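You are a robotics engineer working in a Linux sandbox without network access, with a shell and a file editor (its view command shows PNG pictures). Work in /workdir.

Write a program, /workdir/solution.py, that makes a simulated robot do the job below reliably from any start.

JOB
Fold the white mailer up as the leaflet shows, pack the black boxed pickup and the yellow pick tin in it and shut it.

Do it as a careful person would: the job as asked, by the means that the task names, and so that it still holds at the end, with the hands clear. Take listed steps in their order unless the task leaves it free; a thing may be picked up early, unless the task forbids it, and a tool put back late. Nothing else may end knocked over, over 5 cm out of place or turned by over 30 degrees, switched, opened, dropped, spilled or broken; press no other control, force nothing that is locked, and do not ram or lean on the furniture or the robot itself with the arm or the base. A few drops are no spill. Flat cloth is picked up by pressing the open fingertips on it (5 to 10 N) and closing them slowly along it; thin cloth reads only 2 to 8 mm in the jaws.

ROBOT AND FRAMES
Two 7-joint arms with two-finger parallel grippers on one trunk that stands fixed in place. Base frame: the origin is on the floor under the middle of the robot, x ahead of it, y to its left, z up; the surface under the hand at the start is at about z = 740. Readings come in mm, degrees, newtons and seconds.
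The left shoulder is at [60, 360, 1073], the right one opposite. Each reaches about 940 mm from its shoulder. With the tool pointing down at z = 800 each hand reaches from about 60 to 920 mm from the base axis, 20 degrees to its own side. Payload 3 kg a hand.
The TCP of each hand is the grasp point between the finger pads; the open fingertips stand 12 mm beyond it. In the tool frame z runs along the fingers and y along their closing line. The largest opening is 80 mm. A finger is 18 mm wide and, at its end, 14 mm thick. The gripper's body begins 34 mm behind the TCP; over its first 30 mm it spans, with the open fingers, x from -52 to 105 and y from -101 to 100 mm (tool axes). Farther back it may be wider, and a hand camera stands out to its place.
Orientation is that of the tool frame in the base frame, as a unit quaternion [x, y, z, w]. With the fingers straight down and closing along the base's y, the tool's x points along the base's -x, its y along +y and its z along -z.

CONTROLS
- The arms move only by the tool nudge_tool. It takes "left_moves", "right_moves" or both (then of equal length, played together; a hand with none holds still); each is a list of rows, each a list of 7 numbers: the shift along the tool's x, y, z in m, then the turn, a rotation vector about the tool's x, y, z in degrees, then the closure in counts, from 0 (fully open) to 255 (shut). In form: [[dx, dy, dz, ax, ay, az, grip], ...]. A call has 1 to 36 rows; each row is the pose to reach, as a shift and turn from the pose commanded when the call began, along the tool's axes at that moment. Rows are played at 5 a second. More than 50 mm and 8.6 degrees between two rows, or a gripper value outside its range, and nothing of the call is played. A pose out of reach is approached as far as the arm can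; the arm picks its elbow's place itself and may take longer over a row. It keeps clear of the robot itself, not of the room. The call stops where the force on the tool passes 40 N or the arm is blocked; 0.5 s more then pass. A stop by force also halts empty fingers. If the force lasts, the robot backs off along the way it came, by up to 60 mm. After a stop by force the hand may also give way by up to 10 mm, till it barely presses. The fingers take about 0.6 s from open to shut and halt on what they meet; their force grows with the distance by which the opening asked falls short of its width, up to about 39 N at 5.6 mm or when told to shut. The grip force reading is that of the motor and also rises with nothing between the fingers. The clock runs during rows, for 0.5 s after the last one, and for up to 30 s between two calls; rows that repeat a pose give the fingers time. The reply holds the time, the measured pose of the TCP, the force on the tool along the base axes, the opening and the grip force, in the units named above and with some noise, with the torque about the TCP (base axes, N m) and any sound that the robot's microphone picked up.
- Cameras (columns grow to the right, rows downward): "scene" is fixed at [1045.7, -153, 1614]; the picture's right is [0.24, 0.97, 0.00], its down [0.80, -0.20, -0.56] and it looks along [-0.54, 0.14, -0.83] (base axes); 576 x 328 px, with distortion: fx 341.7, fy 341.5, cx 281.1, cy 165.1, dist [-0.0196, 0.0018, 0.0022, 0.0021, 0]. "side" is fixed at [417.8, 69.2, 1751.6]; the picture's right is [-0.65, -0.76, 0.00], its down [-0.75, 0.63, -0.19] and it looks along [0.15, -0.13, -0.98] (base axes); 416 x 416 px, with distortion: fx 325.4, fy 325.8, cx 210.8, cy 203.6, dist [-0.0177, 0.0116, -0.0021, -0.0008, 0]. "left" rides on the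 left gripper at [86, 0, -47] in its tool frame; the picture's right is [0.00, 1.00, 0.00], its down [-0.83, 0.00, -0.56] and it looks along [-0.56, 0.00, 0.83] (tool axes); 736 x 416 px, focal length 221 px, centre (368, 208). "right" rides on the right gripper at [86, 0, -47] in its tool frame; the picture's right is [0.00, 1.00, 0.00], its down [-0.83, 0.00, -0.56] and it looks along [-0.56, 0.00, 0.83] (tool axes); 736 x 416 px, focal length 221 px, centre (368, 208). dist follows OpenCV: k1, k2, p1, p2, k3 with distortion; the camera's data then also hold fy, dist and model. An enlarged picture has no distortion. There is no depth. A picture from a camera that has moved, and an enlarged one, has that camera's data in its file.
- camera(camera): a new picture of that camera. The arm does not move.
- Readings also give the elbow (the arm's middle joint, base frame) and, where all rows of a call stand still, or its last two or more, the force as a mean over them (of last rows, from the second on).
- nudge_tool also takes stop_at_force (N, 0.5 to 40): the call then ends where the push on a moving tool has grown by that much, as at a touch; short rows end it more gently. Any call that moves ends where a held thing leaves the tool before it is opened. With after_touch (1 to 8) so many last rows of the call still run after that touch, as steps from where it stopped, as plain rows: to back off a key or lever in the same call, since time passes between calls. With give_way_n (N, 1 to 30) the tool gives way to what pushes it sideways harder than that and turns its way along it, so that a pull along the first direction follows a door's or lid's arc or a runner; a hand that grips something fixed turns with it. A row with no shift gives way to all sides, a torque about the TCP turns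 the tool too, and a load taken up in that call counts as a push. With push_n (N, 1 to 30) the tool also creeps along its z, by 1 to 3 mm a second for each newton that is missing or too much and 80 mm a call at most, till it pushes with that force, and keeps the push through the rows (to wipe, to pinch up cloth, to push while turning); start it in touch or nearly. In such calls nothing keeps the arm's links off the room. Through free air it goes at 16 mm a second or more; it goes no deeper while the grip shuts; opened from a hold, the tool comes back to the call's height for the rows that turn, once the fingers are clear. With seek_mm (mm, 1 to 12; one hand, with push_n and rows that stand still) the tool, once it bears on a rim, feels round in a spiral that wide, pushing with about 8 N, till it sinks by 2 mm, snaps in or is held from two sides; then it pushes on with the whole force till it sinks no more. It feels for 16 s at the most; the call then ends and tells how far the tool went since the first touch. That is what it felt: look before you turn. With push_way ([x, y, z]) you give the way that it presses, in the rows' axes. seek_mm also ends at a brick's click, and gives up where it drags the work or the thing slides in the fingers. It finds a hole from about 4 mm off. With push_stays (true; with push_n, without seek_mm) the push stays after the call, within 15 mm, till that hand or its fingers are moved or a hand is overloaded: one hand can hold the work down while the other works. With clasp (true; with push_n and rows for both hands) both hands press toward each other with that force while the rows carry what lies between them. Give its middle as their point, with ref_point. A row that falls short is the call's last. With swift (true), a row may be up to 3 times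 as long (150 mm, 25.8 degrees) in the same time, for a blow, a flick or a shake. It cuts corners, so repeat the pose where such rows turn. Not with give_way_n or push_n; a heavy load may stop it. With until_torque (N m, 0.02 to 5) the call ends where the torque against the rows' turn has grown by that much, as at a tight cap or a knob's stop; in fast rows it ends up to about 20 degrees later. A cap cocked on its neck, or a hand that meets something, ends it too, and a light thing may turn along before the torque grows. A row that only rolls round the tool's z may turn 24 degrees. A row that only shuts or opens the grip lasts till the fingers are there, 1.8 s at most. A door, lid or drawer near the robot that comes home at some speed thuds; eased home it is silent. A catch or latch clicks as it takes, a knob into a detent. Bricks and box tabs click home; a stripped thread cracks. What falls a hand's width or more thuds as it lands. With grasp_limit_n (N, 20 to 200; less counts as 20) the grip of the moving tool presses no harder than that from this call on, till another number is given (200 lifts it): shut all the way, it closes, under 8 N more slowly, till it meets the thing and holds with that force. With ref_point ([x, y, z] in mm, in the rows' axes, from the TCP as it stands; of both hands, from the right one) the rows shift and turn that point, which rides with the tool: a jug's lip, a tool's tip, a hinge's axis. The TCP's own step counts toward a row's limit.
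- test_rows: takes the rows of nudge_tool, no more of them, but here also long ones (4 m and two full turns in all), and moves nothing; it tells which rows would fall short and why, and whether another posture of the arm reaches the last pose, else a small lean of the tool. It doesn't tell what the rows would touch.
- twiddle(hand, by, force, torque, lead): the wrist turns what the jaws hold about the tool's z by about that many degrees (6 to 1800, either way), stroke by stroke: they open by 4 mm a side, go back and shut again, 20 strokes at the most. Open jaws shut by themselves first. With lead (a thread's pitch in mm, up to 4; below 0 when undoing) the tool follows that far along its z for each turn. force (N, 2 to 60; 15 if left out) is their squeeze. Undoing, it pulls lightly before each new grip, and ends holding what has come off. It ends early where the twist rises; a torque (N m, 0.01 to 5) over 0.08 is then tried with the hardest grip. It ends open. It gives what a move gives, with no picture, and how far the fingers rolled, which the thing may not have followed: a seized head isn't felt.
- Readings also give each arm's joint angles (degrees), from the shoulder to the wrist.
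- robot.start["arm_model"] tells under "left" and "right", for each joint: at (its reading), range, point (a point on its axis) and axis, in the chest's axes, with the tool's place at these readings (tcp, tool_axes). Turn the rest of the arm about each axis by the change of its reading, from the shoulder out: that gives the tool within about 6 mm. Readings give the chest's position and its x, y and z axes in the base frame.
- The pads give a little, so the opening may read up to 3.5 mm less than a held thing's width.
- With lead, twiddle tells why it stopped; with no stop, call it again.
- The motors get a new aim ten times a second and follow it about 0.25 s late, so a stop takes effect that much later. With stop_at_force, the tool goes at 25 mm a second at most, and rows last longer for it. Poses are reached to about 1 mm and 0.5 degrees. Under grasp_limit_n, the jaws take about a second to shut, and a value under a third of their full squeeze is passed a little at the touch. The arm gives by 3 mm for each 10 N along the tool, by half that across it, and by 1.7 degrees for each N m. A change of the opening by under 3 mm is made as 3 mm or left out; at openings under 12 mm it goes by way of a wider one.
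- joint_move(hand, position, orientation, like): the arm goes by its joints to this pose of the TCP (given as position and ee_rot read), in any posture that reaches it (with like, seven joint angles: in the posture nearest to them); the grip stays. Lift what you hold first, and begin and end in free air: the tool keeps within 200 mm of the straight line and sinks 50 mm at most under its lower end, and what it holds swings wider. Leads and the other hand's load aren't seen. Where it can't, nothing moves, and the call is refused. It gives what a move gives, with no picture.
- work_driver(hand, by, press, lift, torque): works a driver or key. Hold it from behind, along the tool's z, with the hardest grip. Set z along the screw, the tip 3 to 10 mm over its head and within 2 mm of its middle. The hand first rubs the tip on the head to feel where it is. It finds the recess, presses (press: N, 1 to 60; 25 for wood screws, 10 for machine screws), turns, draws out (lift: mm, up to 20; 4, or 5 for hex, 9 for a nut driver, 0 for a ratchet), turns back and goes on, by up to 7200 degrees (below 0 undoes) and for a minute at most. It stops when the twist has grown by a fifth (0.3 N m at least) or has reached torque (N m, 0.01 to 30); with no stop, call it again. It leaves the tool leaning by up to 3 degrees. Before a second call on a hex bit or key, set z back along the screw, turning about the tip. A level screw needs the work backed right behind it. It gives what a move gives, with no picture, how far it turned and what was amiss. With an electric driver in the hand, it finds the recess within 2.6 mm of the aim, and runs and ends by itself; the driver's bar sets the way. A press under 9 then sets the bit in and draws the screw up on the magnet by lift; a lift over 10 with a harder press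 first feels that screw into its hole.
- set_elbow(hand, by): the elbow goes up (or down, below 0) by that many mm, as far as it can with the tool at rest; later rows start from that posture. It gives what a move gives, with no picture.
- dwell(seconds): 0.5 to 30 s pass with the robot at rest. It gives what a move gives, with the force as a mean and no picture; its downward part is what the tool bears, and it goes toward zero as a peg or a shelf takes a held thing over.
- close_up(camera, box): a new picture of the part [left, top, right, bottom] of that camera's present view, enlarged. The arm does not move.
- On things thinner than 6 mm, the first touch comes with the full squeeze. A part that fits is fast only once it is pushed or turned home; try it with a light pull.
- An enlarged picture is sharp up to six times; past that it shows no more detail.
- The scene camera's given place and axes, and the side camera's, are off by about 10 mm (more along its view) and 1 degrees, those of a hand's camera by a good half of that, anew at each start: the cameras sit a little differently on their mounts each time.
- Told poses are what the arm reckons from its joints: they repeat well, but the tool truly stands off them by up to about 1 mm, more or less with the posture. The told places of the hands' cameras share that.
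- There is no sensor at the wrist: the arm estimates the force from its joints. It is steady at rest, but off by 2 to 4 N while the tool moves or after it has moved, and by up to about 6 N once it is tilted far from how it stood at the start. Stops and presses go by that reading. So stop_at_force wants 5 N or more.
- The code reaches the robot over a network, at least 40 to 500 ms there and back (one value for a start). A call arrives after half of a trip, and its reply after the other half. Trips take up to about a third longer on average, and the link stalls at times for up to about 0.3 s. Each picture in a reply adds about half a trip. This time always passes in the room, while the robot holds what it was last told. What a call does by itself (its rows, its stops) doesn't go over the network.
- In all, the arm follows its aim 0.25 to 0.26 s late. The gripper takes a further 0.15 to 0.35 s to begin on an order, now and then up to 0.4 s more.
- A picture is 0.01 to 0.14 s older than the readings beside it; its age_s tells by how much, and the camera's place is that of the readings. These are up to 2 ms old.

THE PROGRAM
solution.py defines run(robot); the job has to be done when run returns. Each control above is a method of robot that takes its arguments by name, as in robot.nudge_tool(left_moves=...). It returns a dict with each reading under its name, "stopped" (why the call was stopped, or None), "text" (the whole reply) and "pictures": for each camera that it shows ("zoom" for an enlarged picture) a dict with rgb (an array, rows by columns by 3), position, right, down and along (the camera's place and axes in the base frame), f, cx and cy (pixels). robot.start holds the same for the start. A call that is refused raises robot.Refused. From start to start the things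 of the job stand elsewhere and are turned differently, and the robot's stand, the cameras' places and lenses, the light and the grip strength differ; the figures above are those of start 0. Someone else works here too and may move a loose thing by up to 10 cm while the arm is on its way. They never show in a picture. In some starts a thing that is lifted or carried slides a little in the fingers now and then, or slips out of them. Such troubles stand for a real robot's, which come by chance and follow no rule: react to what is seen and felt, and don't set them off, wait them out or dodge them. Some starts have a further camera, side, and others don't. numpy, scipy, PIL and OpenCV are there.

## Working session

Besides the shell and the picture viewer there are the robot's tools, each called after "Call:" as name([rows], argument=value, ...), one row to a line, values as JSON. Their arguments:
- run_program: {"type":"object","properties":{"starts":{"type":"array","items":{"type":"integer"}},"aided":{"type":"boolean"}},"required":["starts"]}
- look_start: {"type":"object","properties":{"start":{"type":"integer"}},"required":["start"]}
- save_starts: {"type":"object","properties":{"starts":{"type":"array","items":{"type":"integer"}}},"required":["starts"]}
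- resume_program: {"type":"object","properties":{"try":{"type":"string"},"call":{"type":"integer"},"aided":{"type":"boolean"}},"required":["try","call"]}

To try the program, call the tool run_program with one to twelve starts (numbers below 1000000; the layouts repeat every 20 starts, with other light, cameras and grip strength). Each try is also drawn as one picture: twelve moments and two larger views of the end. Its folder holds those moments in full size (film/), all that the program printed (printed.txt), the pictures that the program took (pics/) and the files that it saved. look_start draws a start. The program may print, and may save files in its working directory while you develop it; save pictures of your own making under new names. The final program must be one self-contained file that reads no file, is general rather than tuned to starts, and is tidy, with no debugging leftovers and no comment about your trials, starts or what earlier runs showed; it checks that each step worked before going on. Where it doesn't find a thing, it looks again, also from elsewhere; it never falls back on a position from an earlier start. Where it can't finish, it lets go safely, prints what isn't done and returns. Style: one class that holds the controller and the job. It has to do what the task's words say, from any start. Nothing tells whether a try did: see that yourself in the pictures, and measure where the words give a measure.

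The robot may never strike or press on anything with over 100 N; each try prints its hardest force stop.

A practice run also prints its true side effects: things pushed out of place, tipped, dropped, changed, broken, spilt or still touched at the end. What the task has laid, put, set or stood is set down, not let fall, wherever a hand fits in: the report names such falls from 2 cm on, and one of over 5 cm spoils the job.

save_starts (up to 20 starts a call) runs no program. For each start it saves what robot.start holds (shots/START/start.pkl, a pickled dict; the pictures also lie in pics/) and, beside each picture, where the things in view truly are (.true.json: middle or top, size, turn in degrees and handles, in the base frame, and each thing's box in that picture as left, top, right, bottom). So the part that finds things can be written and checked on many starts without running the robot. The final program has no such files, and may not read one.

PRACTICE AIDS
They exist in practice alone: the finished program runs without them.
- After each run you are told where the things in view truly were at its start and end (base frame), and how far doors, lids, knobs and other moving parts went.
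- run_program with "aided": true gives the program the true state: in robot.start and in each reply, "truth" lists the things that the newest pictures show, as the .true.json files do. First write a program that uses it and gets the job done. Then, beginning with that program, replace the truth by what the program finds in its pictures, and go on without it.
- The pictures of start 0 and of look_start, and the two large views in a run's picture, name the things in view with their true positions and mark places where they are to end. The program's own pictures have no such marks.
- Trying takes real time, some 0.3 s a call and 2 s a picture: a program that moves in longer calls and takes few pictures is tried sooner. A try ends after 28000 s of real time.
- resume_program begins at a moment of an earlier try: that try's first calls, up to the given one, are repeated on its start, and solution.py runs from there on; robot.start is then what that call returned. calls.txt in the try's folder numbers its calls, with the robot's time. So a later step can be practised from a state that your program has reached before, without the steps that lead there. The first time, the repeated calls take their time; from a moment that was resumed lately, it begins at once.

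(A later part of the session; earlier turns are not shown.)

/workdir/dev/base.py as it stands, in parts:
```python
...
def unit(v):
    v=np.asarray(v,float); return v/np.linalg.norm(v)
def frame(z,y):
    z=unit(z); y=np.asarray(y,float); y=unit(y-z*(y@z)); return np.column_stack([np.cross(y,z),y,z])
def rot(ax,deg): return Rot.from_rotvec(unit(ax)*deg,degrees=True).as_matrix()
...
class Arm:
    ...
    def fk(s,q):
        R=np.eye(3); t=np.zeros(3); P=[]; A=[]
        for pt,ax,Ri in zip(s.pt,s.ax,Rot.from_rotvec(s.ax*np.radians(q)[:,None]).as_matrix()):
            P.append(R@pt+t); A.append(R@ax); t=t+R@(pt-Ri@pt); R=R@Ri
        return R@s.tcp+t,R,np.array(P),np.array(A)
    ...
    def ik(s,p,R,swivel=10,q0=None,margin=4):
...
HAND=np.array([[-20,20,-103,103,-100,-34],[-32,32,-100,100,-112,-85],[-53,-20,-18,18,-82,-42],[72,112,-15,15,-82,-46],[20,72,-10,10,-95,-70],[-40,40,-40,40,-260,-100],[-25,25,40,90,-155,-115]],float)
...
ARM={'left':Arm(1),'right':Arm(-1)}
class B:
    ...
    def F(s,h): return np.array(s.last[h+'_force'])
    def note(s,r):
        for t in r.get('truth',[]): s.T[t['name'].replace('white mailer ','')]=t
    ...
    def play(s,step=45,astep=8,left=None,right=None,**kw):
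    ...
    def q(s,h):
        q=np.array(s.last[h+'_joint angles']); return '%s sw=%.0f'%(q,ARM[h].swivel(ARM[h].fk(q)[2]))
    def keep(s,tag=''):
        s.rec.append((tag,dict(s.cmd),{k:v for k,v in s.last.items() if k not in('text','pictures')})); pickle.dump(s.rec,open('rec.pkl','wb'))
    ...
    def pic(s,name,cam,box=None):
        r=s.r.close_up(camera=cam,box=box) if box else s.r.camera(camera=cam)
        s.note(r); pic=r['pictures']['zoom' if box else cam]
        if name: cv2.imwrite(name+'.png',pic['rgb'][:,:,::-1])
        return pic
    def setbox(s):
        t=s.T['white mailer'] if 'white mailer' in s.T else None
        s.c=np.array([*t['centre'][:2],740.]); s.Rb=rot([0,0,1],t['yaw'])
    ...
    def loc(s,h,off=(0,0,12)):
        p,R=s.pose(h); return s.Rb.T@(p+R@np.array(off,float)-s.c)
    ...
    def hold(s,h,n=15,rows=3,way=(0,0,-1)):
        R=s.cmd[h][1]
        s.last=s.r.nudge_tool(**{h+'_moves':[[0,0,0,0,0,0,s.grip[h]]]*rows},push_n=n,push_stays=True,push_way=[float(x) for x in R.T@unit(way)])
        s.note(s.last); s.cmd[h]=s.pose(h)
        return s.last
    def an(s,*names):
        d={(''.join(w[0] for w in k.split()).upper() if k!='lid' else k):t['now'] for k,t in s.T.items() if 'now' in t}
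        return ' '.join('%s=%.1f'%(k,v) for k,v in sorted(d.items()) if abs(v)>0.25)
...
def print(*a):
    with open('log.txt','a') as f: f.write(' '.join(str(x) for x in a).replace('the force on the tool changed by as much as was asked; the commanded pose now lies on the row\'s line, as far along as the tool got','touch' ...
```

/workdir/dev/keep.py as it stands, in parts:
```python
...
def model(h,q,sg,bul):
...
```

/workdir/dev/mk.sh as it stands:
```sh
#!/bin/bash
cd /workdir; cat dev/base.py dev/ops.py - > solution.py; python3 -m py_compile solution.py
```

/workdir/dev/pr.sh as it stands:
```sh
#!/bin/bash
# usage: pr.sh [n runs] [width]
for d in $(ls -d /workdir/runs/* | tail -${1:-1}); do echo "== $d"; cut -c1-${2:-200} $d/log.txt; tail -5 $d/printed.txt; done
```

```bash
cd /workdir; cat > dev/keep2.py <<'EOF'
import sys; sys.path.insert(0,'dev')
from keep import *
def hd(h,q,S):
    p,R,_,_=ARM[h].fk(q); X=(S[:,:3]-p)@R
    Bx=HAND[:5]
    d=np.maximum(Bx[:,::2]-X[:,None],X[:,None]-Bx[:,1::2]); d=np.linalg.norm(np.maximum(d,0),axis=2)+np.minimum(d.max(2),0)-S[:,3:4]
    i,j=np.unravel_index(d.argmin(),d.shape); return round(d.min()),h[0],int(j),float(S[i,4])
for sl in(1,-1):
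    for sr in(1,-1):
        res=[]
        for sh,ql,qr in D:
            ql,qr=np.array(ql),np.array(qr)
            A=model('left',ql,sl,85); Bm=model('right',qr,sr,85)
            A=A[A[:,4]<6]; Bm=Bm[Bm[:,4]<6]
            res.append((bool(sh),min(hd('left',ql,Bm),hd('right',qr,A))))
        print(sl,sr,'limit',[r[1] for r in res if r[0]]); print('   ok',sorted(r[1] for r in res if not r[0])[:8])
sl,sr=-1,1
for sh,ql,qr in D:
    A=model('left',np.array(ql),sl,85); Bm=model('right',np.array(qr),sr,85)
    d=np.linalg.norm(A[:,None,:3]-Bm[None,:,:3],axis=2)-A[:,3:4]-Bm[:,3]
    d[(A[:,4]>5.7)[:,None]&(Bm[:,4]>5.7)]=999
    A5=A[A[:,4]<6]; B5=Bm[Bm[:,4]<6]
    print(int(sh),round(d.min()),min(hd('left',np.array(ql),B5),hd('right',np.array(qr),A5))[0],end=' | ')
EOF
python3 dev/keep2.py
```

```text
1 1 limit [(92, 'l', 1, 5.5), (78, 'l', 1, 5.5), (83, 'l', 1, 5.5), (63, 'l', 1, 5.5), (121, 'r', 1, 5.0), (148, 'r', 1, 5.5)]
   ok [(25, 'l', 1, 5.5), (29, 'l', 1, 5.5), (43, 'l', 1, 5.5), (45, 'l', 1, 5.5), (49, 'l', 1, 5.5), (49, 'l', 1, 5.5), (54, 'l', 1, 5.5), (54, 'l', 1, 5.5)]
1 -1 limit [(187, 'l', 2, 5.5), (111, 'r', 1, 5.5), (151, 'r', 1, 5.5), (169, 'l', 2, 5.5), (121, 'r', 1, 5.0), (148, 'r', 1, 5.5)]
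   ok [(57, 'r', 1, 5.5), (61, 'r', 1, 5.5), (65, 'r', 1, 5.5), (68, 'r', 1, 5.5), (75, 'l', 1, 5.5), (80, 'l', 1, 5.5), (83, 'l', 1, 5.5), (92, 'r', 1, 5.5)]
-1 1 limit [(89, 'r', 1, 5.5), (78, 'l', 1, 5.5), (83, 'l', 1, 5.5), (63, 'l', 1, 5.5), (-3, 'r', 0, 5.5), (15, 'r', 1, 5.5)]
   ok [(24, 'r', 1, 5.5), (25, 'l', 1, 5.5), (29, 'l', 1, 5.5), (37, 'r', 1, 5.5), (38, 'r', 1, 5.5), (43, 'l', 1, 5.5), (44, 'r', 1, 5.5), (45, 'l', 1, 5.5)]
-1 -1 limit [(89, 'r', 1, 5.5), (170, 'l', 1, 5.5), (196, 'l', 1, 5.5), (121, 'r', 1, 5.5), (-3, 'r', 0, 5.5), (15, 'r', 1, 5.5)]
   ok [(24, 'r', 1, 5.5), (37, 'r', 1, 5.5), (38, 'r', 1, 5.5), (44, 'r', 1, 5.5), (45, 'r', 1, 5.5), (45, 'r', 1, 5.5), (46, 'r', 1, 5.5), (53, 'r', 1, 5.5)]
0 28 75 | 0 27 64 | 0 47 80 | 0 17 54 | 0 13 43 | 0 1 46 | 0 53 74 | 0 9 90 | 0 10 37 | 0 70 76 | 0 39 49 | 0 5 38 | 0 18 44 | 0 19 58 | 0 77 68 | 0 10 84 | 0 53 66 | 0 44 75 | 0 10 61 | 0 27 86 | 0 9 49 | 1 4 89 | 0 3 70 | 0 -1 53 | 0 29 45 | 0 -1 74 | 0 17 25 | 0 33 82 | 0 72 69 | 0 61 73 | 1 29 78 | 0 19 29 | 1 28 83 | 0 64 88 | 0 54 54 | 0 12 88 | 0 75 102 | 0 2 76 | 0 2 77 | 0 57 95 | 0 1 45 | 0 7 45 | 0 53 93 | 1 14 63 | 0 10 24 | 1 72 -3 | 1 50 15 | 
```

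```bash
cd /workdir
cat > dev/ops.py <<'EOF'
UP=np.array([0,0,1.]); TH=2.7
OTHER={'left':'right','right':'left'}; SIDE={'left':-1,'right':1}
def V(u,v,w=0): return np.array([u,v,w],float)
def counts(width): return float(np.clip(255*(1-width/80),0,255))
def lean(toward,deg): return rot(np.cross(UP,toward),deg)
def aim(x): return frame(-UP,np.cross(-UP,x))
def sin(a): return np.sin(np.radians(a))
def cos(a): return np.cos(np.radians(a))
def corner(R,d,width=0):
    "point of the fingertips (tool axes) that leads along d"
    k=R.T@d; return np.array([8.7*np.clip(k[0]*30,-1,1),(13.5+width/2)*np.clip(k[1]*30,-1,1),11.6])
SWIVEL=35
class O(B):
    def W(s,pt,R,off=(0,0,11.6),grip=None):
        R=s.Rb@R; return (s.c+s.Rb@np.asarray(pt,float)-R@np.array(off,float),R,grip)
    def mv(s,h,way,**kw): return s.play(**{h:way},**kw)
    def log(s,t,h,off=(0,0,11.6)):
        m=s.T['white mailer']; o=OTHER[h]
        print(t,s.loc(h,off),'F',s.Rb.T@s.F(h),s.an(),'| H',(s.Rb.T@s.F(o)).round(),'| d',(s.Rb.T@(np.array(m['centre'])-s.c)).round(),m['yaw'],m['tilt'])
    def station(s,h): return np.array([np.clip(s.c[0],400,480),s.c[1]-300*SIDE[h],1020.])
    def rise(s,h,z=1020,away=None):
        p,R=s.cmd[h]; way=[]
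        if away is not None: p=p+s.Rb@away; way.append((p,R))
        way.append((np.array([p[0],p[1],max(z,p[2])]),R)); s.mv(h,way)
    def park(s,h,away=None,height=100):
        p,R=s.cmd[h]; way=[]
        if away is not None: p=p+s.Rb@away; way.append((p,R))
        st=s.station(h); z=max(p[2],740+height)
        s.mv(h,way+[(np.array([p[0],p[1],z]),R),(np.array([st[0],st[1],max(z,900)]),R),(st,R)])
    def enter(s,h,pose,away=V(0,0,0),height=100):
        "from the station to just above a pose"
        p,R,g=pose; q,e=ARM[h].ik(p,R,SWIVEL)
        st=s.station(h); low=p+s.Rb@away; top=low.copy(); top[2]=z=max(low[2],740+height); out=np.array([st[0],st[1],max(z,900)])
        for x in (top,(top+out)/2,out,st): q,e2=ARM[h].ik(x,R,SWIVEL,q0=q); e=max(e,e2)
        if e>1: print('IK',h,e,q)
        s.last=s.r.joint_move(hand=h,position=[float(x) for x in st],orientation=[float(x) for x in Rot.from_matrix(R).as_quat()],like=[float(x) for x in q])
        s.note(s.last); s.cmd[h]=(st,R); q0=s.q(h)
        s.mv(h,[(out,R,g),(top,R,g),(low,R,g),(p,R,g)])
        print('at',h,q0,'->',s.q(h))
    def press(s,h,pt,R,width,n=20,toward=V(0,0,0),enter=True,**kw):
        off=corner(R,-UP,width); g=counts(width)
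        if enter: s.enter(h,s.W(pt+10*UP,R,off,g),**kw)
        else: s.mv(h,[s.W(pt+10*UP,R,off,g)])
        s.mv(h,[s.W(pt-3*UP,R,off,g)],step=2,stop_at_force=6)
        s.hold(h,n,way=s.Rb@(0.2*toward-UP)); s.log('press',h,off)
    def lift(s,h,Q,n,R0,verbose=True,**kw):
        "get the side of the shut fingers 4 mm below the edge at Q (outward normal n)"
        off=corner(R0,-n); half=13.5 if abs(off[0])>1 else 8.7
        def T(pt,yaw=0,roll=0):
            return s.W(pt+n*half*sin(abs(yaw)),rot(UP,yaw)@rot(-n,roll)@R0,off,255)
        s.enter(h,T(Q-22*n+12*UP),**kw)
        s.mv(h,[T(Q-22*n-2*UP)],step=2,stop_at_force=6); w0=s.loc(h,off)[2]-TH+0.9
        s.mv(h,[T(Q-22*n+(w0+6)*UP),T(Q+5*n+(w0+6)*UP,7),T(Q+5*n+w0*UP,7)],step=5)
        s.log('low w0=%.1f'%w0,h,off)
        s.mv(h,[T(Q-6*n+w0*UP,7)],step=1,stop_at_force=5)
        d=(s.loc(h,off)-Q)@n-half*sin(7); Q=Q+d*n; s.log('edge %.1f'%d,h,off)
        P=Q-2.5*n+w0*UP; roll=np.degrees(np.arcsin(2.1/half))
        s.mv(h,[T(P,7),T(P,7)]); s.log('in',h,off)
        s.pic(None,h)
        s.mv(h,[T(P+2.1*UP,7,-roll)]*2,astep=3); s.log('roll',h,off)
        s.mv(h,[T(P+2.1*UP,0,-roll),T(P+2.1*UP,-7,-roll)],astep=3); s.log('switch',h,off)
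        s.mv(h,[T(P+2.1*UP,-7,0)],astep=3); s.log('walk',h,off)
        return Q,w0
    def arc(s,Q,n,o,e,R0,a,over,tilt=0,push=0,yaw=0,w0=0):
        "finger against the flap (crease through o, direction e, edge point Q) standing at angle a"
        M=rot(np.cross(e,UP),a); hinge=o+UP*TH/2; E=hinge+M@(Q-hinge); d=M@e
        R=lean(n,tilt)@R0; off=corner(R0,-n); half=13.5 if abs(off[0])>1 else 8.7
        f=-R[:,2]; inward=M@n if a<90 else -np.cross(np.cross(e,UP),d)
        pt=E-over*(f if a<90-tilt else d)-push*inward+w0*UP+n*half*sin(abs(yaw))
        return s.W(pt,rot(UP,yaw)@R,off,255)
    def sweep(s,h,f,stops,a0,L,off):
        for a in stops:
            s.mv(h,[f(x) for x in np.linspace(a0,a,int(abs(a-a0)*np.pi/180*L/(3 if a0<20 else 6))+2)[1:]]+[f(a)]*2); a0=a
            s.log('arc%d'%a,h,off)
EOF
sh dev/mk.sh <<'EOF'
def run(robot):
    b=O(robot); b.setbox()
    for h in H: b.rise(h); b.park(h)
    b.press('left',V(-23,24,TH),lean(V(-1,0),5)@lean(V(0,1),12)@aim(V(0,-1)),80,n=22,toward=V(0,-1)) if 0 else None
    R=lean(V(1,0),4)@lean(V(0,1),12)@aim(V(0,-1))
    b.press('left',V(-16,24,TH),R,80,n=22,toward=V(0,-1))
    h='right'; n=V(0,-1); o=V(0,-54); R0=aim(V(1,0)); off=corner(R0,-n)
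    Q,w0=b.lift(h,V(62,-112.5),n,R0)
    I=np.interp
    f=lambda a:b.arc(Q,n,o,n,R0,a,I(a,[30,70],[4.2,13]),I(a,[6,15,100,150],[0,12,12,0]),I(a,[20,50],[2.5,1.5]),I(a,[6,15],[-7,0]),I(a,[20,60],[w0,1]))
    b.sweep(h,f,[9,12,18,30,45,60,90,120,150,165,172,176],6,58,off)
    b.sweep(h,f,[150,120,100,70],176,58,off)
    b.park(h,away=V(0,-10)); b.pic('scene','scene'); b.log('end',h)
    n=unit(V(17,49)); o=V(0,54); R0=aim(-n); off=corner(R0,-n)
    Q,w0=b.lift(h,V(97,203.2),n,R0)
    f=lambda a:b.arc(Q,n,o,V(0,1),R0,a,I(a,[30,70],[4.2,13]),0,I(a,[15,40],[2.5,1]),I(a,[2.3,6],[-7,0]),w0)
    b.sweep(h,f,[3.5,5,8,15,30,45,55],2.3,150,off)
    g=lambda a:b.arc(Q,n,o,V(0,1),R0,a,10,0,-I(a,[15,55],[8,0]),0,w0)
    b.sweep(h,g,[15],55,150,off)
    b.park(h,away=V(25,10),height=140); b.pic('scene2','scene'); b.log('end',h)
EOF
```

```text
(no output)
```

Call:
run_program(starts=[1], aided=true)

```text
start 1: the program crashed; ended at 52 s after 26 calls; force stops 1, the hardest at 40 N; side effects: mailer is still touched; picture: runs/041_start1/film.png
truly, at the start (base frame, mm): white mailer middle [405.0, 94.0, 741.0], turned -86.0 degrees; black boxed pickup middle [483.0, 349.0, 749.0], turned -71.0 degrees; white mailer inside top [409.0, 94.0, 743.0], turned -86.0 degrees; yellow pick tin middle [458.0, -303.0, 748.0], turned -120.0 degrees; white mailer right back ear middle [494.0, -9.0, 741.0], turned to 0.0 degrees (shut 90.0, open 0.0); white mailer left inner wall middle [393.0, 276.0, 741.0], turned to 0.0 degrees (shut 90.0, open 0.0); white mailer right lid wing middle [577.0, 6.0, 741.0], turned to 0.0 degrees (shut 90.0, open 0.0); white mailer left back ear middle [480.0, 207.0, 741.0], turned to 0.0 degrees (shut 90.0, open 0.0); white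 mailer right inner wall middle [417.0, -89.0, 741.0], turned to 0.0 degrees (shut 90.0, open 0.0); white mailer left wall top middle [395.0, 244.0, 741.0], turned to 0.0 degrees (shut 90.0, open 0.0); white mailer right wall top middle [415.0, -57.0, 741.0], turned to 0.0 degrees (shut 90.0, open 0.0); white mailer left outer wall middle [397.0, 211.0, 741.0], turned to -0.0 degrees (shut 90.0, open 0.0); white mailer right outer wall middle [413.0, -24.0, 741.0], turned to -0.0 degrees (shut 90.0, open 0.0); white mailer left lid wing middle [564.0, 203.0, 741.0], turned to 0.0 degrees (shut 90.0, open 0.0); white mailer back wall middle [488.0, 99.0, 741.0], turned to -0.0 degrees (shut 90.0, open 0.0); white mailer left front ear middle [316.0, 196.0, 741.0], turned to -0.0 degrees (shut 90.0, open 0.0)
truly, at the end (base frame, mm): white mailer middle [412.0, 93.0, 741.0], turned -84.0 degrees; black boxed pickup middle [483.0, 349.0, 749.0], turned -71.0 degrees; white mailer inside top [416.0, 93.0, 743.0], turned -84.0 degrees; yellow pick tin middle [458.0, -303.0, 748.0], turned -120.0 degrees; white mailer left outer wall middle [399.0, 210.0, 742.0], turned to 0.1 degrees (shut 90.0, open 0.0); white mailer right front ear middle [342.0, -24.0, 746.0], turned to 0.0 degrees (shut 90.0, open 0.0); white mailer front wall middle [329.0, 84.0, 746.0], turned to 9.5 degrees (shut 90.0, open 0.0); white mailer left back ear middle [482.0, 210.0, 742.0], turned to 0.0 degrees (shut 90.0, open 0.0); white mailer left wall top middle [395.0, 243.0, 742.0], turned to -0.0 degrees (shut 90.0, open 0.0); white mailer right outer wall middle [424.0, -25.0, 742.0], turned to 0.0 degrees (shut 90.0, open 0.0); white mailer back wall middle [495.0, 102.0, 741.0], turned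 to -0.0 degrees (shut 90.0, open 0.0); white mailer left front ear middle [319.0, 192.0, 746.0], turned to 0.0 degrees (shut 90.0, open 0.0); white mailer left inner wall middle [392.0, 275.0, 742.0], turned to -0.0 degrees (shut 90.0, open 0.0); white mailer right wall top middle [428.0, -57.0, 742.0], turned to -0.0 degrees (shut 90.0, open 0.0); white mailer right inner wall middle [431.0, -89.0, 742.0], turned to -0.0 degrees (shut 90.0, open 0.0); white mailer left lid wing middle [566.0, 209.0, 742.0], turned to 0.0 degrees (shut 90.0, open 0.0)
truly, parts that move: white mailer right back ear turns from 90 (shut) to 0 (open) degrees: 0 at the start, 0 to 0 on the way, 0 at the end; white mailer left inner wall turns from 90 (shut) to 0 (open) degrees: 0 at the start, 0 to 0 on the way, -0 at the end; white mailer right lid wing turns from 90 (shut) to 0 (open) degrees: 0 at the start, 0 to 0 on the way, 0 at the end; white mailer left back ear turns from 90 (shut) to 0 (open) degrees: 0 at the start, 0 to 0 on the way, 0 at the end; white mailer right inner wall turns from 90 (shut) to 0 (open) degrees: 0 at the start, 0 to 0 on the way, -0 at the end; white mailer left wall top turns from 90 (shut) to 0 (open) degrees: 0 at the start, 0 to 0 on the way, -0 at the end; white mailer right wall top turns from 90 (shut) to 0 (open) degrees: 0 at the start, 0 to 0 on the way, -0 at the end; white mailer left outer wall turns from 90 (shut) to 0 (open) degrees: -0 at the start, -0 to 0.1 on the way, 0.1 at the end
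Traceback (most recent call last):
  File "solution.py", line 244, in run
    b.sweep(h,f,[9,12,18,30,45,60,90,120,150,165,172,176],6,58,off)
    ~~~~~~~^^^^^^^^^^^^^^^^^^^^^^^^^^^^^^^^^^^^^^^^^^^^^^^^^^^^^^^^
  File "solution.py", line 232, in sweep
    s.mv(h,[f(x) for x in np.linspace(a0,a,int(abs(a-a0)*np.pi/180*L/(3 if a0<20 else 6))+2)[1:]]+[f(a)]*2); a0=a
    ~~~~^^^^^^^^^^^^^^^^^^^^^^^^^^^^^^^^^^^^^^^^^^^^^^^^^^^^^^^^^^^^^^^^^^^^^^^^^^^^^^^^^^^^^^^^^^^^^^^^^^^
  File "solution.py", line 175, in mv
    def mv(s,h,way,**kw): return s.play(**{h:way},**kw)
                                 ~~~~~~^^^^^^^^^^^^^^^^
  File "solution.py", line 99, in play
    if g<-3: raise RuntimeError('hands would collide')
             ^^^^^^^^^^^^^^^^^^^^^^^^^^^^^^^^^^^^^^^^^
RuntimeError: hands would collide
```

```bash
cd /workdir; sh dev/pr.sh 1 220
```

```text
== /workdir/runs/041_start1
at left [-125.6   42.6  126.1  147.8  -34.1   77.9   29.8] sw=38 -> [-27.4  32.8  47.2 142.1 -41.6  35.2  60.6] sw=24
press [-15.5  24.1   2.5] F [-4.7 -1.4 19.6]  | H [ 1.  1. -1.] | d [ 1. -0.  1.] -86.0 0
GAP 8
at right [ 68.5 -35.7 -43.6 152.  -28.2  58.9 -47.7] sw=27 -> [ 87.8  27.5 -23.4 141.   39.2  16.9 -65.1] sw=-11
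GAP 8
GAP 8
low w0=1.9 [  62.2 -117.8    1.7] F [1.1 0.9 1.6]  | H [-4. -2. 22.] | d [ 1. -0.  1.] -86.0 0
edge 0.4 [  62.2 -113.9    2.3] F [ 1.8 -0.7  0.9]  | H [-5. -3. 22.] | d [ 1. -0.  1.] -86.0 0
in [  62.1 -113.4    2.1] F [ 3.3 -6.3  5. ]  | H [-5. -2. 22.] | d [ 1. -0.  1.] -86.0 0
roll [  62.3 -112.3    3.1] F [ 3.  -0.5  0.6] FW=2.9 | H [-4. -2. 22.] | d [1. 1. 1.] -86.0 0
switch [  62.1 -112.2    2.9] F [ 2.5 -2.4 -0.9] FW=2.4 | H [-5. -1. 20.] | d [1. 1. 1.] -86.0 0
walk [  61.7 -112.4    3.1] F [-0.4 -1.6 -2.4] FW=2.5 | H [-4. -2. 22.] | d [1. 1. 1.] -86.0 0
arc9 [  61.7 -111.1    5.7] F [ 0.8 -2.6 -1.7] FW=4.8 | H [-4. -2. 22.] | d [1. 1. 1.] -86.0 0
arc12 [  61.7 -110.5    8.6] F [ 2.3 -2.8 -1.2] FW=7.5 | H [-5. -0. 23.] | d [1. 1. 1.] -86.0 0
arc18 [  62.7 -108.4   13.6] F [ 5.1 -3.9 -2.6] FW=12.1 | H [-4.  1. 21.] | d [2. 2. 1.] -85.0 0
arc30 [  62.8 -104.3   24.4] F [ 3.5 -3.5 -2.8] FW=22.3 | H [-3.  1. 21.] | d [2. 2. 1.] -85.0 0
STOP stopped in row 4 (left hand): the force on the tool passed its limit at 40 N (the readings are from after the stop); the commanded pose is now the measured one
arc45 [ 63.4 -98.5  30.9] F [ 1.2  2.2 -1.2] FW=9.5 | H [-2. -1.  0.] | d [1. 7. 2.] -84.0 0
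arc60 [ 62.  -83.1  39.8] F [ 0.7  0.3 -1.6] FW=9.5 | H [-1. -1.  2.] | d [1. 7. 1.] -84.0 0
GAP 3
arc90 [ 61.5 -55.   48. ] F [ 0.2 -1.2 -1.3] FW=9.5 | H [-2. -1.  2.] | d [1. 7. 1.] -84.0 0
GAP 3
arc120 [ 61.7 -32.6  41.6] F [0.3 1.3 0.6] FW=9.5 | H [-2. -2.  1.] | d [1. 7. 1.] -84.0 0
GAP -7
                                 ~~~~~~^^^^^^^^^^^^^^^^
  File "solution.py", line 99, in play
    if g<-3: raise RuntimeError('hands would collide')
             ^^^^^^^^^^^^^^^^^^^^^^^^^^^^^^^^^^^^^^^^^
RuntimeError: hands would collide
```

```bash
cd /workdir
sh dev/mk.sh <<'EOF'
def run(robot):
    b=O(robot); b.setbox()
    for h in H: b.rise(h); b.park(h)
    R=lean(V(0,1),17)@aim(V(0,1))
    b.press('left',V(-18,20,TH),R,80,n=18,toward=V(0,-1))
    robot.set_elbow(hand='left',by=-60); b.last=robot.dwell(seconds=0.5); print(b.q('left')); b.log('elbow','left')
    h='right'; n=V(0,-1); o=V(0,-54); R0=aim(n); off=corner(R0,-n)
    Q,w0=b.lift(h,V(27,-112.5),n,R0)
    I=np.interp
    f=lambda a:b.arc(Q,n,o,n,R0,a,I(a,[30,70,110,165],[4.2,13,13,18]),I(a,[6,15,90,130],[0,12,12,18]),I(a,[20,50],[2.5,2]),I(a,[6,15],[-7,0]),I(a,[20,60],[w0,1]))
    b.sweep(h,f,[12,18,30,45,60,90,120,150,165,172,176],6,58,off)
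    b.sweep(h,f,[150,120,100,70],176,58,off)
    b.park(h,away=V(0,-10)); b.pic('scene','scene'); b.log('end',h)
EOF
```

```text
(no output)
```

Call:
run_program(starts=[1], aided=true)

```text
start 1: the program ran to its end; ended at 73 s after 37 calls; force stops 0; side effects: mailer is still touched; picture: runs/042_start1/film.png
truly, at the start (base frame, mm): white mailer middle [405.0, 94.0, 741.0], turned -86.0 degrees; black boxed pickup middle [483.0, 349.0, 749.0], turned -71.0 degrees; white mailer inside top [409.0, 94.0, 743.0], turned -86.0 degrees; yellow pick tin middle [458.0, -303.0, 748.0], turned -120.0 degrees; white mailer right back ear middle [494.0, -9.0, 741.0], turned to 0.0 degrees (shut 90.0, open 0.0); white mailer left inner wall middle [393.0, 276.0, 741.0], turned to 0.0 degrees (shut 90.0, open 0.0); white mailer right lid wing middle [577.0, 6.0, 741.0], turned to 0.0 degrees (shut 90.0, open 0.0); white mailer left back ear middle [480.0, 207.0, 741.0], turned to 0.0 degrees (shut 90.0, open 0.0); white mailer right inner wall middle [417.0, -89.0, 741.0], turned to 0.0 degrees (shut 90.0, open 0.0); white mailer left wall top middle [395.0, 244.0, 741.0], turned to 0.0 degrees (shut 90.0, open 0.0); white mailer right wall top middle [415.0, -57.0, 741.0], turned to 0.0 degrees (shut 90.0, open 0.0); white mailer left outer wall middle [397.0, 211.0, 741.0], turned to -0.0 degrees (shut 90.0, open 0.0); white mailer right outer wall middle [413.0, -24.0, 741.0], turned to -0.0 degrees (shut 90.0, open 0.0); white mailer left lid wing middle [564.0, 203.0, 741.0], turned to 0.0 degrees (shut 90.0, open 0.0); white mailer back wall middle [488.0, 99.0, 741.0], turned to -0.0 degrees (shut 90.0, open 0.0); white mailer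 left front ear middle [316.0, 196.0, 741.0], turned to -0.0 degrees (shut 90.0, open 0.0)
truly, at the end (base frame, mm): white mailer middle [415.0, 95.0, 741.0], turned -85.0 degrees; black boxed pickup middle [483.0, 349.0, 749.0], turned -71.0 degrees; white mailer inside top [419.0, 96.0, 743.0], turned -85.0 degrees; yellow pick tin middle [458.0, -303.0, 748.0], turned -120.0 degrees; white mailer back wall middle [498.0, 103.0, 741.0], turned to -0.0 degrees (shut 90.0, open 0.0); white mailer front wall middle [332.0, 88.0, 742.0], turned to 0.0 degrees (shut 90.0, open 0.0); white mailer left outer wall middle [404.0, 213.0, 742.0], turned to 0.0 degrees (shut 90.0, open 0.0); white mailer left back ear middle [487.0, 211.0, 742.0], turned to 0.0 degrees (shut 90.0, open 0.0); white mailer left front ear middle [323.0, 196.0, 742.0], turned to 0.0 degrees (shut 90.0, open 0.0); white mailer left wall top middle [401.0, 246.0, 742.0], turned to -0.0 degrees (shut 90.0, open 0.0); white mailer right outer wall middle [426.0, -22.0, 742.0], turned to 0.0 degrees (shut 90.0, open 0.0); white mailer right back ear middle [507.0, -5.0, 742.0], turned to 0.0 degrees (shut 90.0, open 0.0); white mailer right front ear middle [343.0, -20.0, 742.0], turned to 0.0 degrees (shut 90.0, open 0.0); white mailer lid middle [580.0, 111.0, 742.0], turned to 0.0 degrees (shut 90.0, open 0.0); white mailer left inner wall middle [398.0, 278.0, 742.0], turned to -0.0 degrees (shut 90.0, open 0.0); white mailer right wall top middle [429.0, -55.0, 742.0], turned to -0.0 degrees (shut 90.0, open 0.0)
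truly, parts that move: white mailer right back ear turns from 90 (shut) to 0 (open) degrees: 0 at the start, 0 to 0 on the way, 0 at the end; white mailer left inner wall turns from 90 (shut) to 0 (open) degrees: 0 at the start, 0 to 0 on the way, -0 at the end; white mailer right lid wing turns from 90 (shut) to 0 (open) degrees: 0 at the start, 0 to 0 on the way, 0 at the end; white mailer left back ear turns from 90 (shut) to 0 (open) degrees: 0 at the start, 0 to 0 on the way, 0 at the end; white mailer right inner wall turns from 90 (shut) to 0 (open) degrees: 0 at the start, 0 to 0 on the way, -0 at the end; white mailer left wall top turns from 90 (shut) to 0 (open) degrees: 0 at the start, 0 to 0 on the way, -0 at the end; white mailer right wall top turns from 90 (shut) to 0 (open) degrees: 0 at the start, 0 to 0 on the way, -0 at the end; white mailer left outer wall turns from 90 (shut) to 0 (open) degrees: -0 at the start, -0 to -0 on the way, 0 at the end
```

```bash
cd /workdir; sh dev/pr.sh 1 220
```

```text
== /workdir/runs/042_start1
at left [-121.4   42.5  121.2  144.6  -30.5   81.4 -152.4] sw=40 -> [ -25.6   40.4   50.2  136.2  -37.8   38.9 -120.3] sw=31
press [-17.9  20.3   3.4] F [-1.9 -3.4 17.9]  | H [ 0.  2. -0.] | d [0. 0. 1.] -86.0 0
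[ -37.9   56.9   60.6  133.2  -59.3   50.7 -107.5] sw=49
elbow [-18.2  12.2   6.1] F [-1.2  1.2 16.6]  | H [1. 2. 0.] | d [0. 0. 1.] -86.0 0
at right [ 66.1 -34.4 -41.3 152.2 -26.4  58.   41. ] sw=25 -> [ 86.4  29.7 -21.8 135.8  34.   19.3  30.9] sw=-11
low w0=1.9 [  27.2 -119.     1.4] F [2.5 0.3 0.6]  | H [-2. -0.  0.] | d [0. 0. 1.] -86.0 0
edge -6.2 [  27.5 -107.9    1.9] F [0.5 0.5 1.2]  | H [-2.  1.  0.] | d [-1.  6.  1.] -85.0 0
in [  27.6 -105.3    2.1] F [0.8 0.  1.1]  | H [-2.  1.  0.] | d [-1.  9.  1.] -85.0 0
roll [  26.9 -105.2    3. ] F [ 1.3  0.6 -1. ]  | H [-3. -0.  0.] | d [-1.  9.  1.] -85.0 0
switch [  27.5 -105.     3.7] F [2.5 0.8 0.2]  | H [-4. -0.  1.] | d [-1.  9.  1.] -85.0 0
walk [  27.3 -104.4    3.8] F [ 1.1  2.4 -1.2]  | H [-2. -1. -1.] | d [-1.  9.  2.] -85.0 0
arc12 [  27.  -102.4    7.6] F [ 0.9  1.7 -0.6]  | H [-3. -1.  0.] | d [-1.  9.  1.] -85.0 0
arc18 [  27.5 -100.7   13.3] F [ 1.5  1.7 -2.2]  | H [-2. -0.  0.] | d [-1.  9.  1.] -85.0 0
arc30 [ 26.8 -96.8  22.8] F [ 0.4  1.9 -1.8]  | H [-2. -1.  0.] | d [-1.  9.  1.] -85.0 0
arc45 [ 27.4 -88.8  30.3] F [ 1.4  0.8 -1.8]  | H [-2. -1.  0.] | d [-1.  9.  1.] -85.0 0
arc60 [ 26.8 -77.8  34.5] F [ 0.6 -1.4 -1.1]  | H [-3. -1.  0.] | d [-1.  9.  1.] -85.0 0
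arc90 [ 26.9 -53.3  41.9] F [ 0.8  0.3 -0.1]  | H [-3. -1.  0.] | d [-1. 10.  1.] -85.0 0
arc120 [ 26.9 -34.3  35.3] F [ 2.5  0.7 -0.7]  | H [-2.  0.  2.] | d [-1. 10.  1.] -85.0 0
GAP 5
arc150 [ 27.  -22.5  19.5] F [ 0.5  0.6 -2. ]  | H [-2. -1.  2.] | d [-1. 10.  1.] -85.0 0
GAP 5
arc165 [ 27.2 -20.1  10.8] F [ 1.2  1.7 -0.3]  | H [-2. -1.  2.] | d [-1. 10.  1.] -85.0 0
GAP 5
arc172 [ 27.3 -20.    8.9] F [2.8 0.  6.4]  | H [-2. -1.  1.] | d [-1. 10.  1.] -85.0 0
GAP 4
arc176 [ 27.3 -20.1   8.7] F [ 3.8 -3.4 12.3]  | H [-2. -0.  1.] | d [-1. 10.  1.] -85.0 0
GAP 5
arc150 [ 27.1 -22.6  19.2] F [1.  0.8 0.2]  | H [-2. -1.  2.] | d [-1. 10.  1.] -85.0 0
GAP 5
arc120 [ 26.9 -33.9  35.2] F [ 1.1  1.2 -1.6]  | H [-3. -0.  2.] | d [-1. 10.  1.] -85.0 0
arc100 [ 27.1 -46.7  40.6] F [ 1.4  1.6 -2.3]  | H [-3. -0.  2.] | d [-1. 10.  1.] -85.0 0
arc70 [ 26.6 -69.5  36.5] F [ 1.9  2.1 -0.9]  | H [-3. -0.  2.] | d [-1. 10.  1.] -85.0 0
end [298.  -16.9 269.7] F [ 1.8 -1.2 -0.4]  | H [-2. -1.  1.] | d [-0. 10.  1.] -85.0 0
```

```bash
cd /workdir
sh dev/mk.sh <<'EOF'
def run(robot):
    b=O(robot); b.setbox()
    for h in H: b.rise(h); b.park(h)
    R=lean(V(0,1),17)@aim(V(0,1))
    b.press('left',V(-18,20,TH),R,80,n=18,toward=V(0,-1))
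    h='right'; n=V(0,-1); o=V(0,-54); R0=aim(n); off=corner(R0,-n)
    Q,w0=b.lift(h,V(27,-112.5),n,R0)
    I=np.interp
    f=lambda a:b.arc(Q,n,o,n,R0,a,I(a,[30,70,110,165],[4.2,13,13,18]),I(a,[6,15,90,130],[0,12,12,18]),I(a,[20,50],[2.5,2]),I(a,[6,15],[-7,0]),I(a,[20,60],[w0,1]))
    b.sweep(h,f,[12,18,30,45,60,90,120,150,165,172,176],6,58,off)
    b.sweep(h,f,[150,120,100,70],176,58,off)
    b.park(h,away=V(0,-10)); b.pic('scene','scene'); b.log('end',h)
EOF
```

```text
(no output)
```

Call:
run_program(starts=[1], aided=true)

```text
start 1: the program ran to its end; ended at 69 s after 35 calls; force stops 1, the hardest at 40 N; side effects: mailer is still touched; picture: runs/043_start1/film.png
truly, at the start (base frame, mm): white mailer middle [405.0, 94.0, 741.0], turned -86.0 degrees; black boxed pickup middle [483.0, 349.0, 749.0], turned -71.0 degrees; white mailer inside top [409.0, 94.0, 743.0], turned -86.0 degrees; yellow pick tin middle [458.0, -303.0, 748.0], turned -120.0 degrees; white mailer right back ear middle [494.0, -9.0, 741.0], turned to 0.0 degrees (shut 90.0, open 0.0); white mailer left inner wall middle [393.0, 276.0, 741.0], turned to 0.0 degrees (shut 90.0, open 0.0); white mailer right lid wing middle [577.0, 6.0, 741.0], turned to 0.0 degrees (shut 90.0, open 0.0); white mailer left back ear middle [480.0, 207.0, 741.0], turned to 0.0 degrees (shut 90.0, open 0.0); white mailer right inner wall middle [417.0, -89.0, 741.0], turned to 0.0 degrees (shut 90.0, open 0.0); white mailer left wall top middle [395.0, 244.0, 741.0], turned to 0.0 degrees (shut 90.0, open 0.0); white mailer right wall top middle [415.0, -57.0, 741.0], turned to 0.0 degrees (shut 90.0, open 0.0); white mailer left outer wall middle [397.0, 211.0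, 741.0], turned to -0.0 degrees (shut 90.0, open 0.0); white mailer right outer wall middle [413.0, -24.0, 741.0], turned to -0.0 degrees (shut 90.0, open 0.0); white mailer left lid wing middle [564.0, 203.0, 741.0], turned to 0.0 degrees (shut 90.0, open 0.0); white mailer back wall middle [488.0, 99.0, 741.0], turned to -0.0 degrees (shut 90.0, open 0.0); white mailer left front ear middle [316.0, 196.0, 741.0], turned to -0.0 degrees (shut 90.0, open 0.0)
truly, at the end (base frame, mm): white mailer middle [409.0, 93.0, 741.0], turned -86.0 degrees; black boxed pickup middle [483.0, 349.0, 749.0], turned -71.0 degrees; white mailer inside top [413.0, 94.0, 743.0], turned -86.0 degrees; yellow pick tin middle [458.0, -303.0, 748.0], turned -120.0 degrees; white mailer back wall middle [493.0, 99.0, 741.0], turned to -0.0 degrees (shut 90.0, open 0.0); white mailer front wall middle [326.0, 87.0, 742.0], turned to 1.3 degrees (shut 90.0, open 0.0); white mailer left outer wall middle [401.0, 211.0, 742.0], turned to 0.0 degrees (shut 90.0, open 0.0); white mailer left back ear middle [484.0, 208.0, 742.0], turned to 0.0 degrees (shut 90.0, open 0.0); white mailer left front ear middle [320.0, 196.0, 742.0], turned to 0.0 degrees (shut 90.0, open 0.0); white mailer left wall top middle [399.0, 244.0, 742.0], turned to -0.0 degrees (shut 90.0, open 0.0); white mailer right outer wall middle [418.0, -24.0, 742.0], turned to 0.0 degrees (shut 90.0, open 0.0); white mailer right back ear middle [499.0, -9.0, 742.0], turned to 0.0 degrees (shut 90.0, open 0.0); white mailer lid middle [574.0, 105.0, 742.0], turned to 0.0 degrees (shut 90.0, open 0.0); white mailer right front ear middle [335.0, -21.0, 742.0], turned to 0.0 degrees (shut 90.0, open 0.0); white mailer left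 inner wall middle [396.0, 276.0, 742.0], turned to -0.0 degrees (shut 90.0, open 0.0); white mailer right wall top middle [420.0, -57.0, 742.0], turned to -0.0 degrees (shut 90.0, open 0.0)
truly, parts that move: white mailer right back ear turns from 90 (shut) to 0 (open) degrees: 0 at the start, 0 to 0 on the way, 0 at the end; white mailer left inner wall turns from 90 (shut) to 0 (open) degrees: 0 at the start, 0 to 0 on the way, -0 at the end; white mailer right lid wing turns from 90 (shut) to 0 (open) degrees: 0 at the start, 0 to 0 on the way, 0 at the end; white mailer left back ear turns from 90 (shut) to 0 (open) degrees: 0 at the start, 0 to 0 on the way, 0 at the end; white mailer right inner wall turns from 90 (shut) to 0 (open) degrees: 0 at the start, 0 to 0 on the way, -0 at the end; white mailer left wall top turns from 90 (shut) to 0 (open) degrees: 0 at the start, 0 to 0 on the way, -0 at the end; white mailer right wall top turns from 90 (shut) to 0 (open) degrees: 0 at the start, 0 to 0 on the way, -0 at the end; white mailer left outer wall turns from 90 (shut) to 0 (open) degrees: -0 at the start, -0 to -0 on the way, 0 at the end
```

```bash
cd /workdir; sh dev/pr.sh 1 220
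```

```text
== /workdir/runs/043_start1
at left [-121.4   42.4  121.2  144.5  -30.5   81.6 -152.5] sw=40 -> [ -25.4   40.3   50.1  136.1  -37.5   39.  -120.6] sw=31
press [-17.7  20.3   3. ] F [-2.3 -3.6 18.6]  | H [ 0.  1. -0.] | d [0. 0. 1.] -86.0 0
at right [ 66.6 -34.5 -41.7 152.1 -26.6  58.   41.2] sw=25 -> [ 86.2  29.7 -21.6 135.7  33.2  19.4  31.6] sw=-11
low w0=1.8 [  28.  -119.5    1.7] F [1.3 1.7 1. ]  | H [-2. -3. 19.] | d [0. 0. 1.] -86.0 0
edge 0.6 [  28.1 -114.8    1.2] F [0.5 0.4 0.5]  | H [-2. -3. 19.] | d [0. 0. 1.] -86.0 0
in [  28.1 -114.     1.6] F [ 3.6 -3.9  0.1] FW=0.4 | H [-3. -3. 18.] | d [0. 0. 1.] -86.0 0
STOP stopped in row 2 (left hand): the force on the tool passed its limit at 40 N (the readings are from after the stop); the commanded pose is now the measured one
roll [  26.8 -113.5    1.7] F [-0.9  0.5  0.6] FW=1.3 | H [-1. -1.  2.] | d [0. 2. 1.] -86.0 0
switch [  27.8 -111.6    4.1] F [ 1.9  1.2 -0.6] FW=1.3 | H [-0. -1.  0.] | d [0. 3. 1.] -86.0 0
walk [  27.5 -111.3    4.4] F [ 0.9  0.7 -1.3] FW=1.3 | H [-0. -1.  0.] | d [0. 3. 2.] -86.0 0
arc12 [  26.9 -109.2   10.1] F [ 0.8  0.9 -0.8] FW=1.3 | H [-1. -1.  0.] | d [0. 4. 1.] -86.0 0
arc18 [  27.7 -106.4   14.9] F [ 2.   1.6 -0.1] FW=1.3 | H [-1. -1. -0.] | d [0. 4. 1.] -86.0 0
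arc30 [  27.9 -102.5   25.6] F [ 0.7  2.1 -1.4] FW=1.3 | H [-0. -1. -0.] | d [0. 4. 1.] -86.0 0
arc45 [ 27.4 -92.9  35.1] F [0.9 0.6 0.5] FW=1.3 | H [-1. -1. -0.] | d [0. 4. 2.] -86.0 0
arc60 [ 27.1 -80.4  40.6] F [ 0.8  1.3 -0.7] FW=1.3 | H [-1. -1. -0.] | d [0. 4. 1.] -86.0 0
arc90 [ 25.8 -52.5  48.5] F [1.3 0.1 0. ] FW=1.3 | H [-1. -1. -0.] | d [0. 4. 2.] -86.0 0
arc120 [ 25.  -29.8  41.2] F [ 1.8  0.6 -0.3] FW=1.3 | H [-1. -1. -1.] | d [0. 4. 1.] -86.0 0
GAP -2
arc150 [ 25.3 -16.6  23.3] F [ 1.   1.9 -0.7] FW=1.3 | H [-1. -1. -1.] | d [0. 4. 1.] -86.0 0
GAP -2
arc165 [ 24.7 -13.8  12.4] F [0.6 1.6 0.8] FW=1.3 | H [-1. -1. -1.] | d [0. 4. 1.] -86.0 0
GAP -1
arc172 [ 24.9 -12.8   8.9] F [0.6 1.5 2.5] FW=1.3 | H [-1. -1. -1.] | d [0. 4. 1.] -86.0 0
GAP -2
arc176 [ 24.8 -12.8   8.7] F [3.  0.1 9.3] FW=1.3 | H [-1. -1. -1.] | d [0. 4. 1.] -86.0 0
GAP -2
arc150 [ 24.5 -16.5  23.2] F [0.5 0.6 0.6] FW=1.3 | H [-1. -1. -1.] | d [0. 4. 1.] -86.0 0
GAP -1
arc120 [ 25.3 -30.5  41. ] F [ 1.3  1.4 -1.2] FW=1.3 | H [-1. -1. -2.] | d [0. 4. 1.] -86.0 0
arc100 [ 25.5 -44.   47.8] F [ 1.3  0.6 -0.9] FW=1.3 | H [-0. -1. -1.] | d [0. 4. 2.] -86.0 0
arc70 [ 26.5 -71.   42.8] F [ 0.8  2.7 -1.4] FW=1.3 | H [-1. -2. -0.] | d [1. 4. 1.] -86.0 0
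end [298.   -9.  267.9] F [ 0.   0.6 -1.6] FW=1.3 | H [ 0. -0.  0.] | d [1. 4. 2.] -86.0 0
```

```bash
cd /workdir; sed -n 7,20p runs/043_start1/calls.txt | cut -c1-400; ls runs/043_start1 runs/043_start1/film; grep -l "passed its limit" runs/*/log.txt runs/*/printed.txt; grep -h "passed its limit" runs/*/log.txt runs/*/printed.txt | cut -c1-150
```

```text
7 17.5 s nudge_tool
8 18.7 s nudge_tool
9 21.4 s joint_move
10 24.7 s nudge_tool
11 26.7 s nudge_tool
12 29.2 s nudge_tool
13 31.5 s nudge_tool
14 32.5 s nudge_tool
15 32.7 s camera
16 33.8 s nudge_tool
17 35.9 s nudge_tool
18 37.2 s nudge_tool
19 38.9 s nudge_tool
20 40.6 s nudge_tool
runs/043_start1:
calls.txt
film
film.png
log.txt
pics
printed.txt
scene.png
solution.py

runs/043_start1/film:
00_0s.png
01_6s.png
02_12s.png
03_25s.png
04_31s.png
05_37s.png
06_43s.png
07_48s.png
08_54s.png
09_69s.png
10_69s.png
11_69s.png
runs/007_start1/log.txt
runs/010_start1/log.txt
runs/011_start1/log.txt
runs/013_start1/log.txt
runs/014_start17/log.txt
runs/015_start1/log.txt
runs/023_start1/log.txt
runs/024_start1/log.txt
runs/025_start1/log.txt
runs/026_start1/log.txt
runs/041_start1/log.txt
runs/043_start1/log.txt
STOP stopped in row 3 (right hand): the force on the tool passed its limit at 40 N (the readings are from after the stop); the commanded pose is now t
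STOP stopped in row 5 (left hand): the force on the tool passed its limit at 40 N (the readings are from after the stop); the commanded pose is now th
STOP stopped in row 3 (left hand): the force on the tool passed its limit at 40 N (the readings are from after the stop); the commanded pose is now th
STOP stopped in row 3 (left hand): the force on the tool passed its limit at 46 N (the readings are from after the stop); the commanded pose is now th
STOP stopped in row 9 (left hand): the force on the tool passed its limit at 40 N (the readings are from after the stop); the commanded pose is now th
STOP stopped in row 7 (right hand): the force on the tool passed its limit at 70 N (the readings are from after the stop); the commanded pose is now t
STOP stopped in row 9 (right hand): the force on the tool passed its limit at 40 N (the readings are from after the stop); the commanded pose is now t
STOP stopped in row 9 (left hand): the force on the tool passed its limit at 40 N (the readings are from after the stop); the commanded pose is now th
STOP stopped in row 2 (left hand): the force on the tool passed its limit at 40 N (the readings are from after the stop); the commanded pose is now th
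STOP stopped in row 8 (left hand): the force on the tool passed its limit at 40 N (the readings are from after the stop); the commanded pose is now th
STOP stopped in row 3 (left hand): the force on the tool passed its limit at 47 N (the readings are from after the stop); the commanded pose is now th
STOP stopped in row 4 (left hand): the force on the tool passed its limit at 40 N (the readings are from after the stop); the commanded pose is now th
STOP stopped in row 2 (left hand): the force on the tool passed its limit at 40 N (the readings are from after the stop); the commanded pose is now th
```

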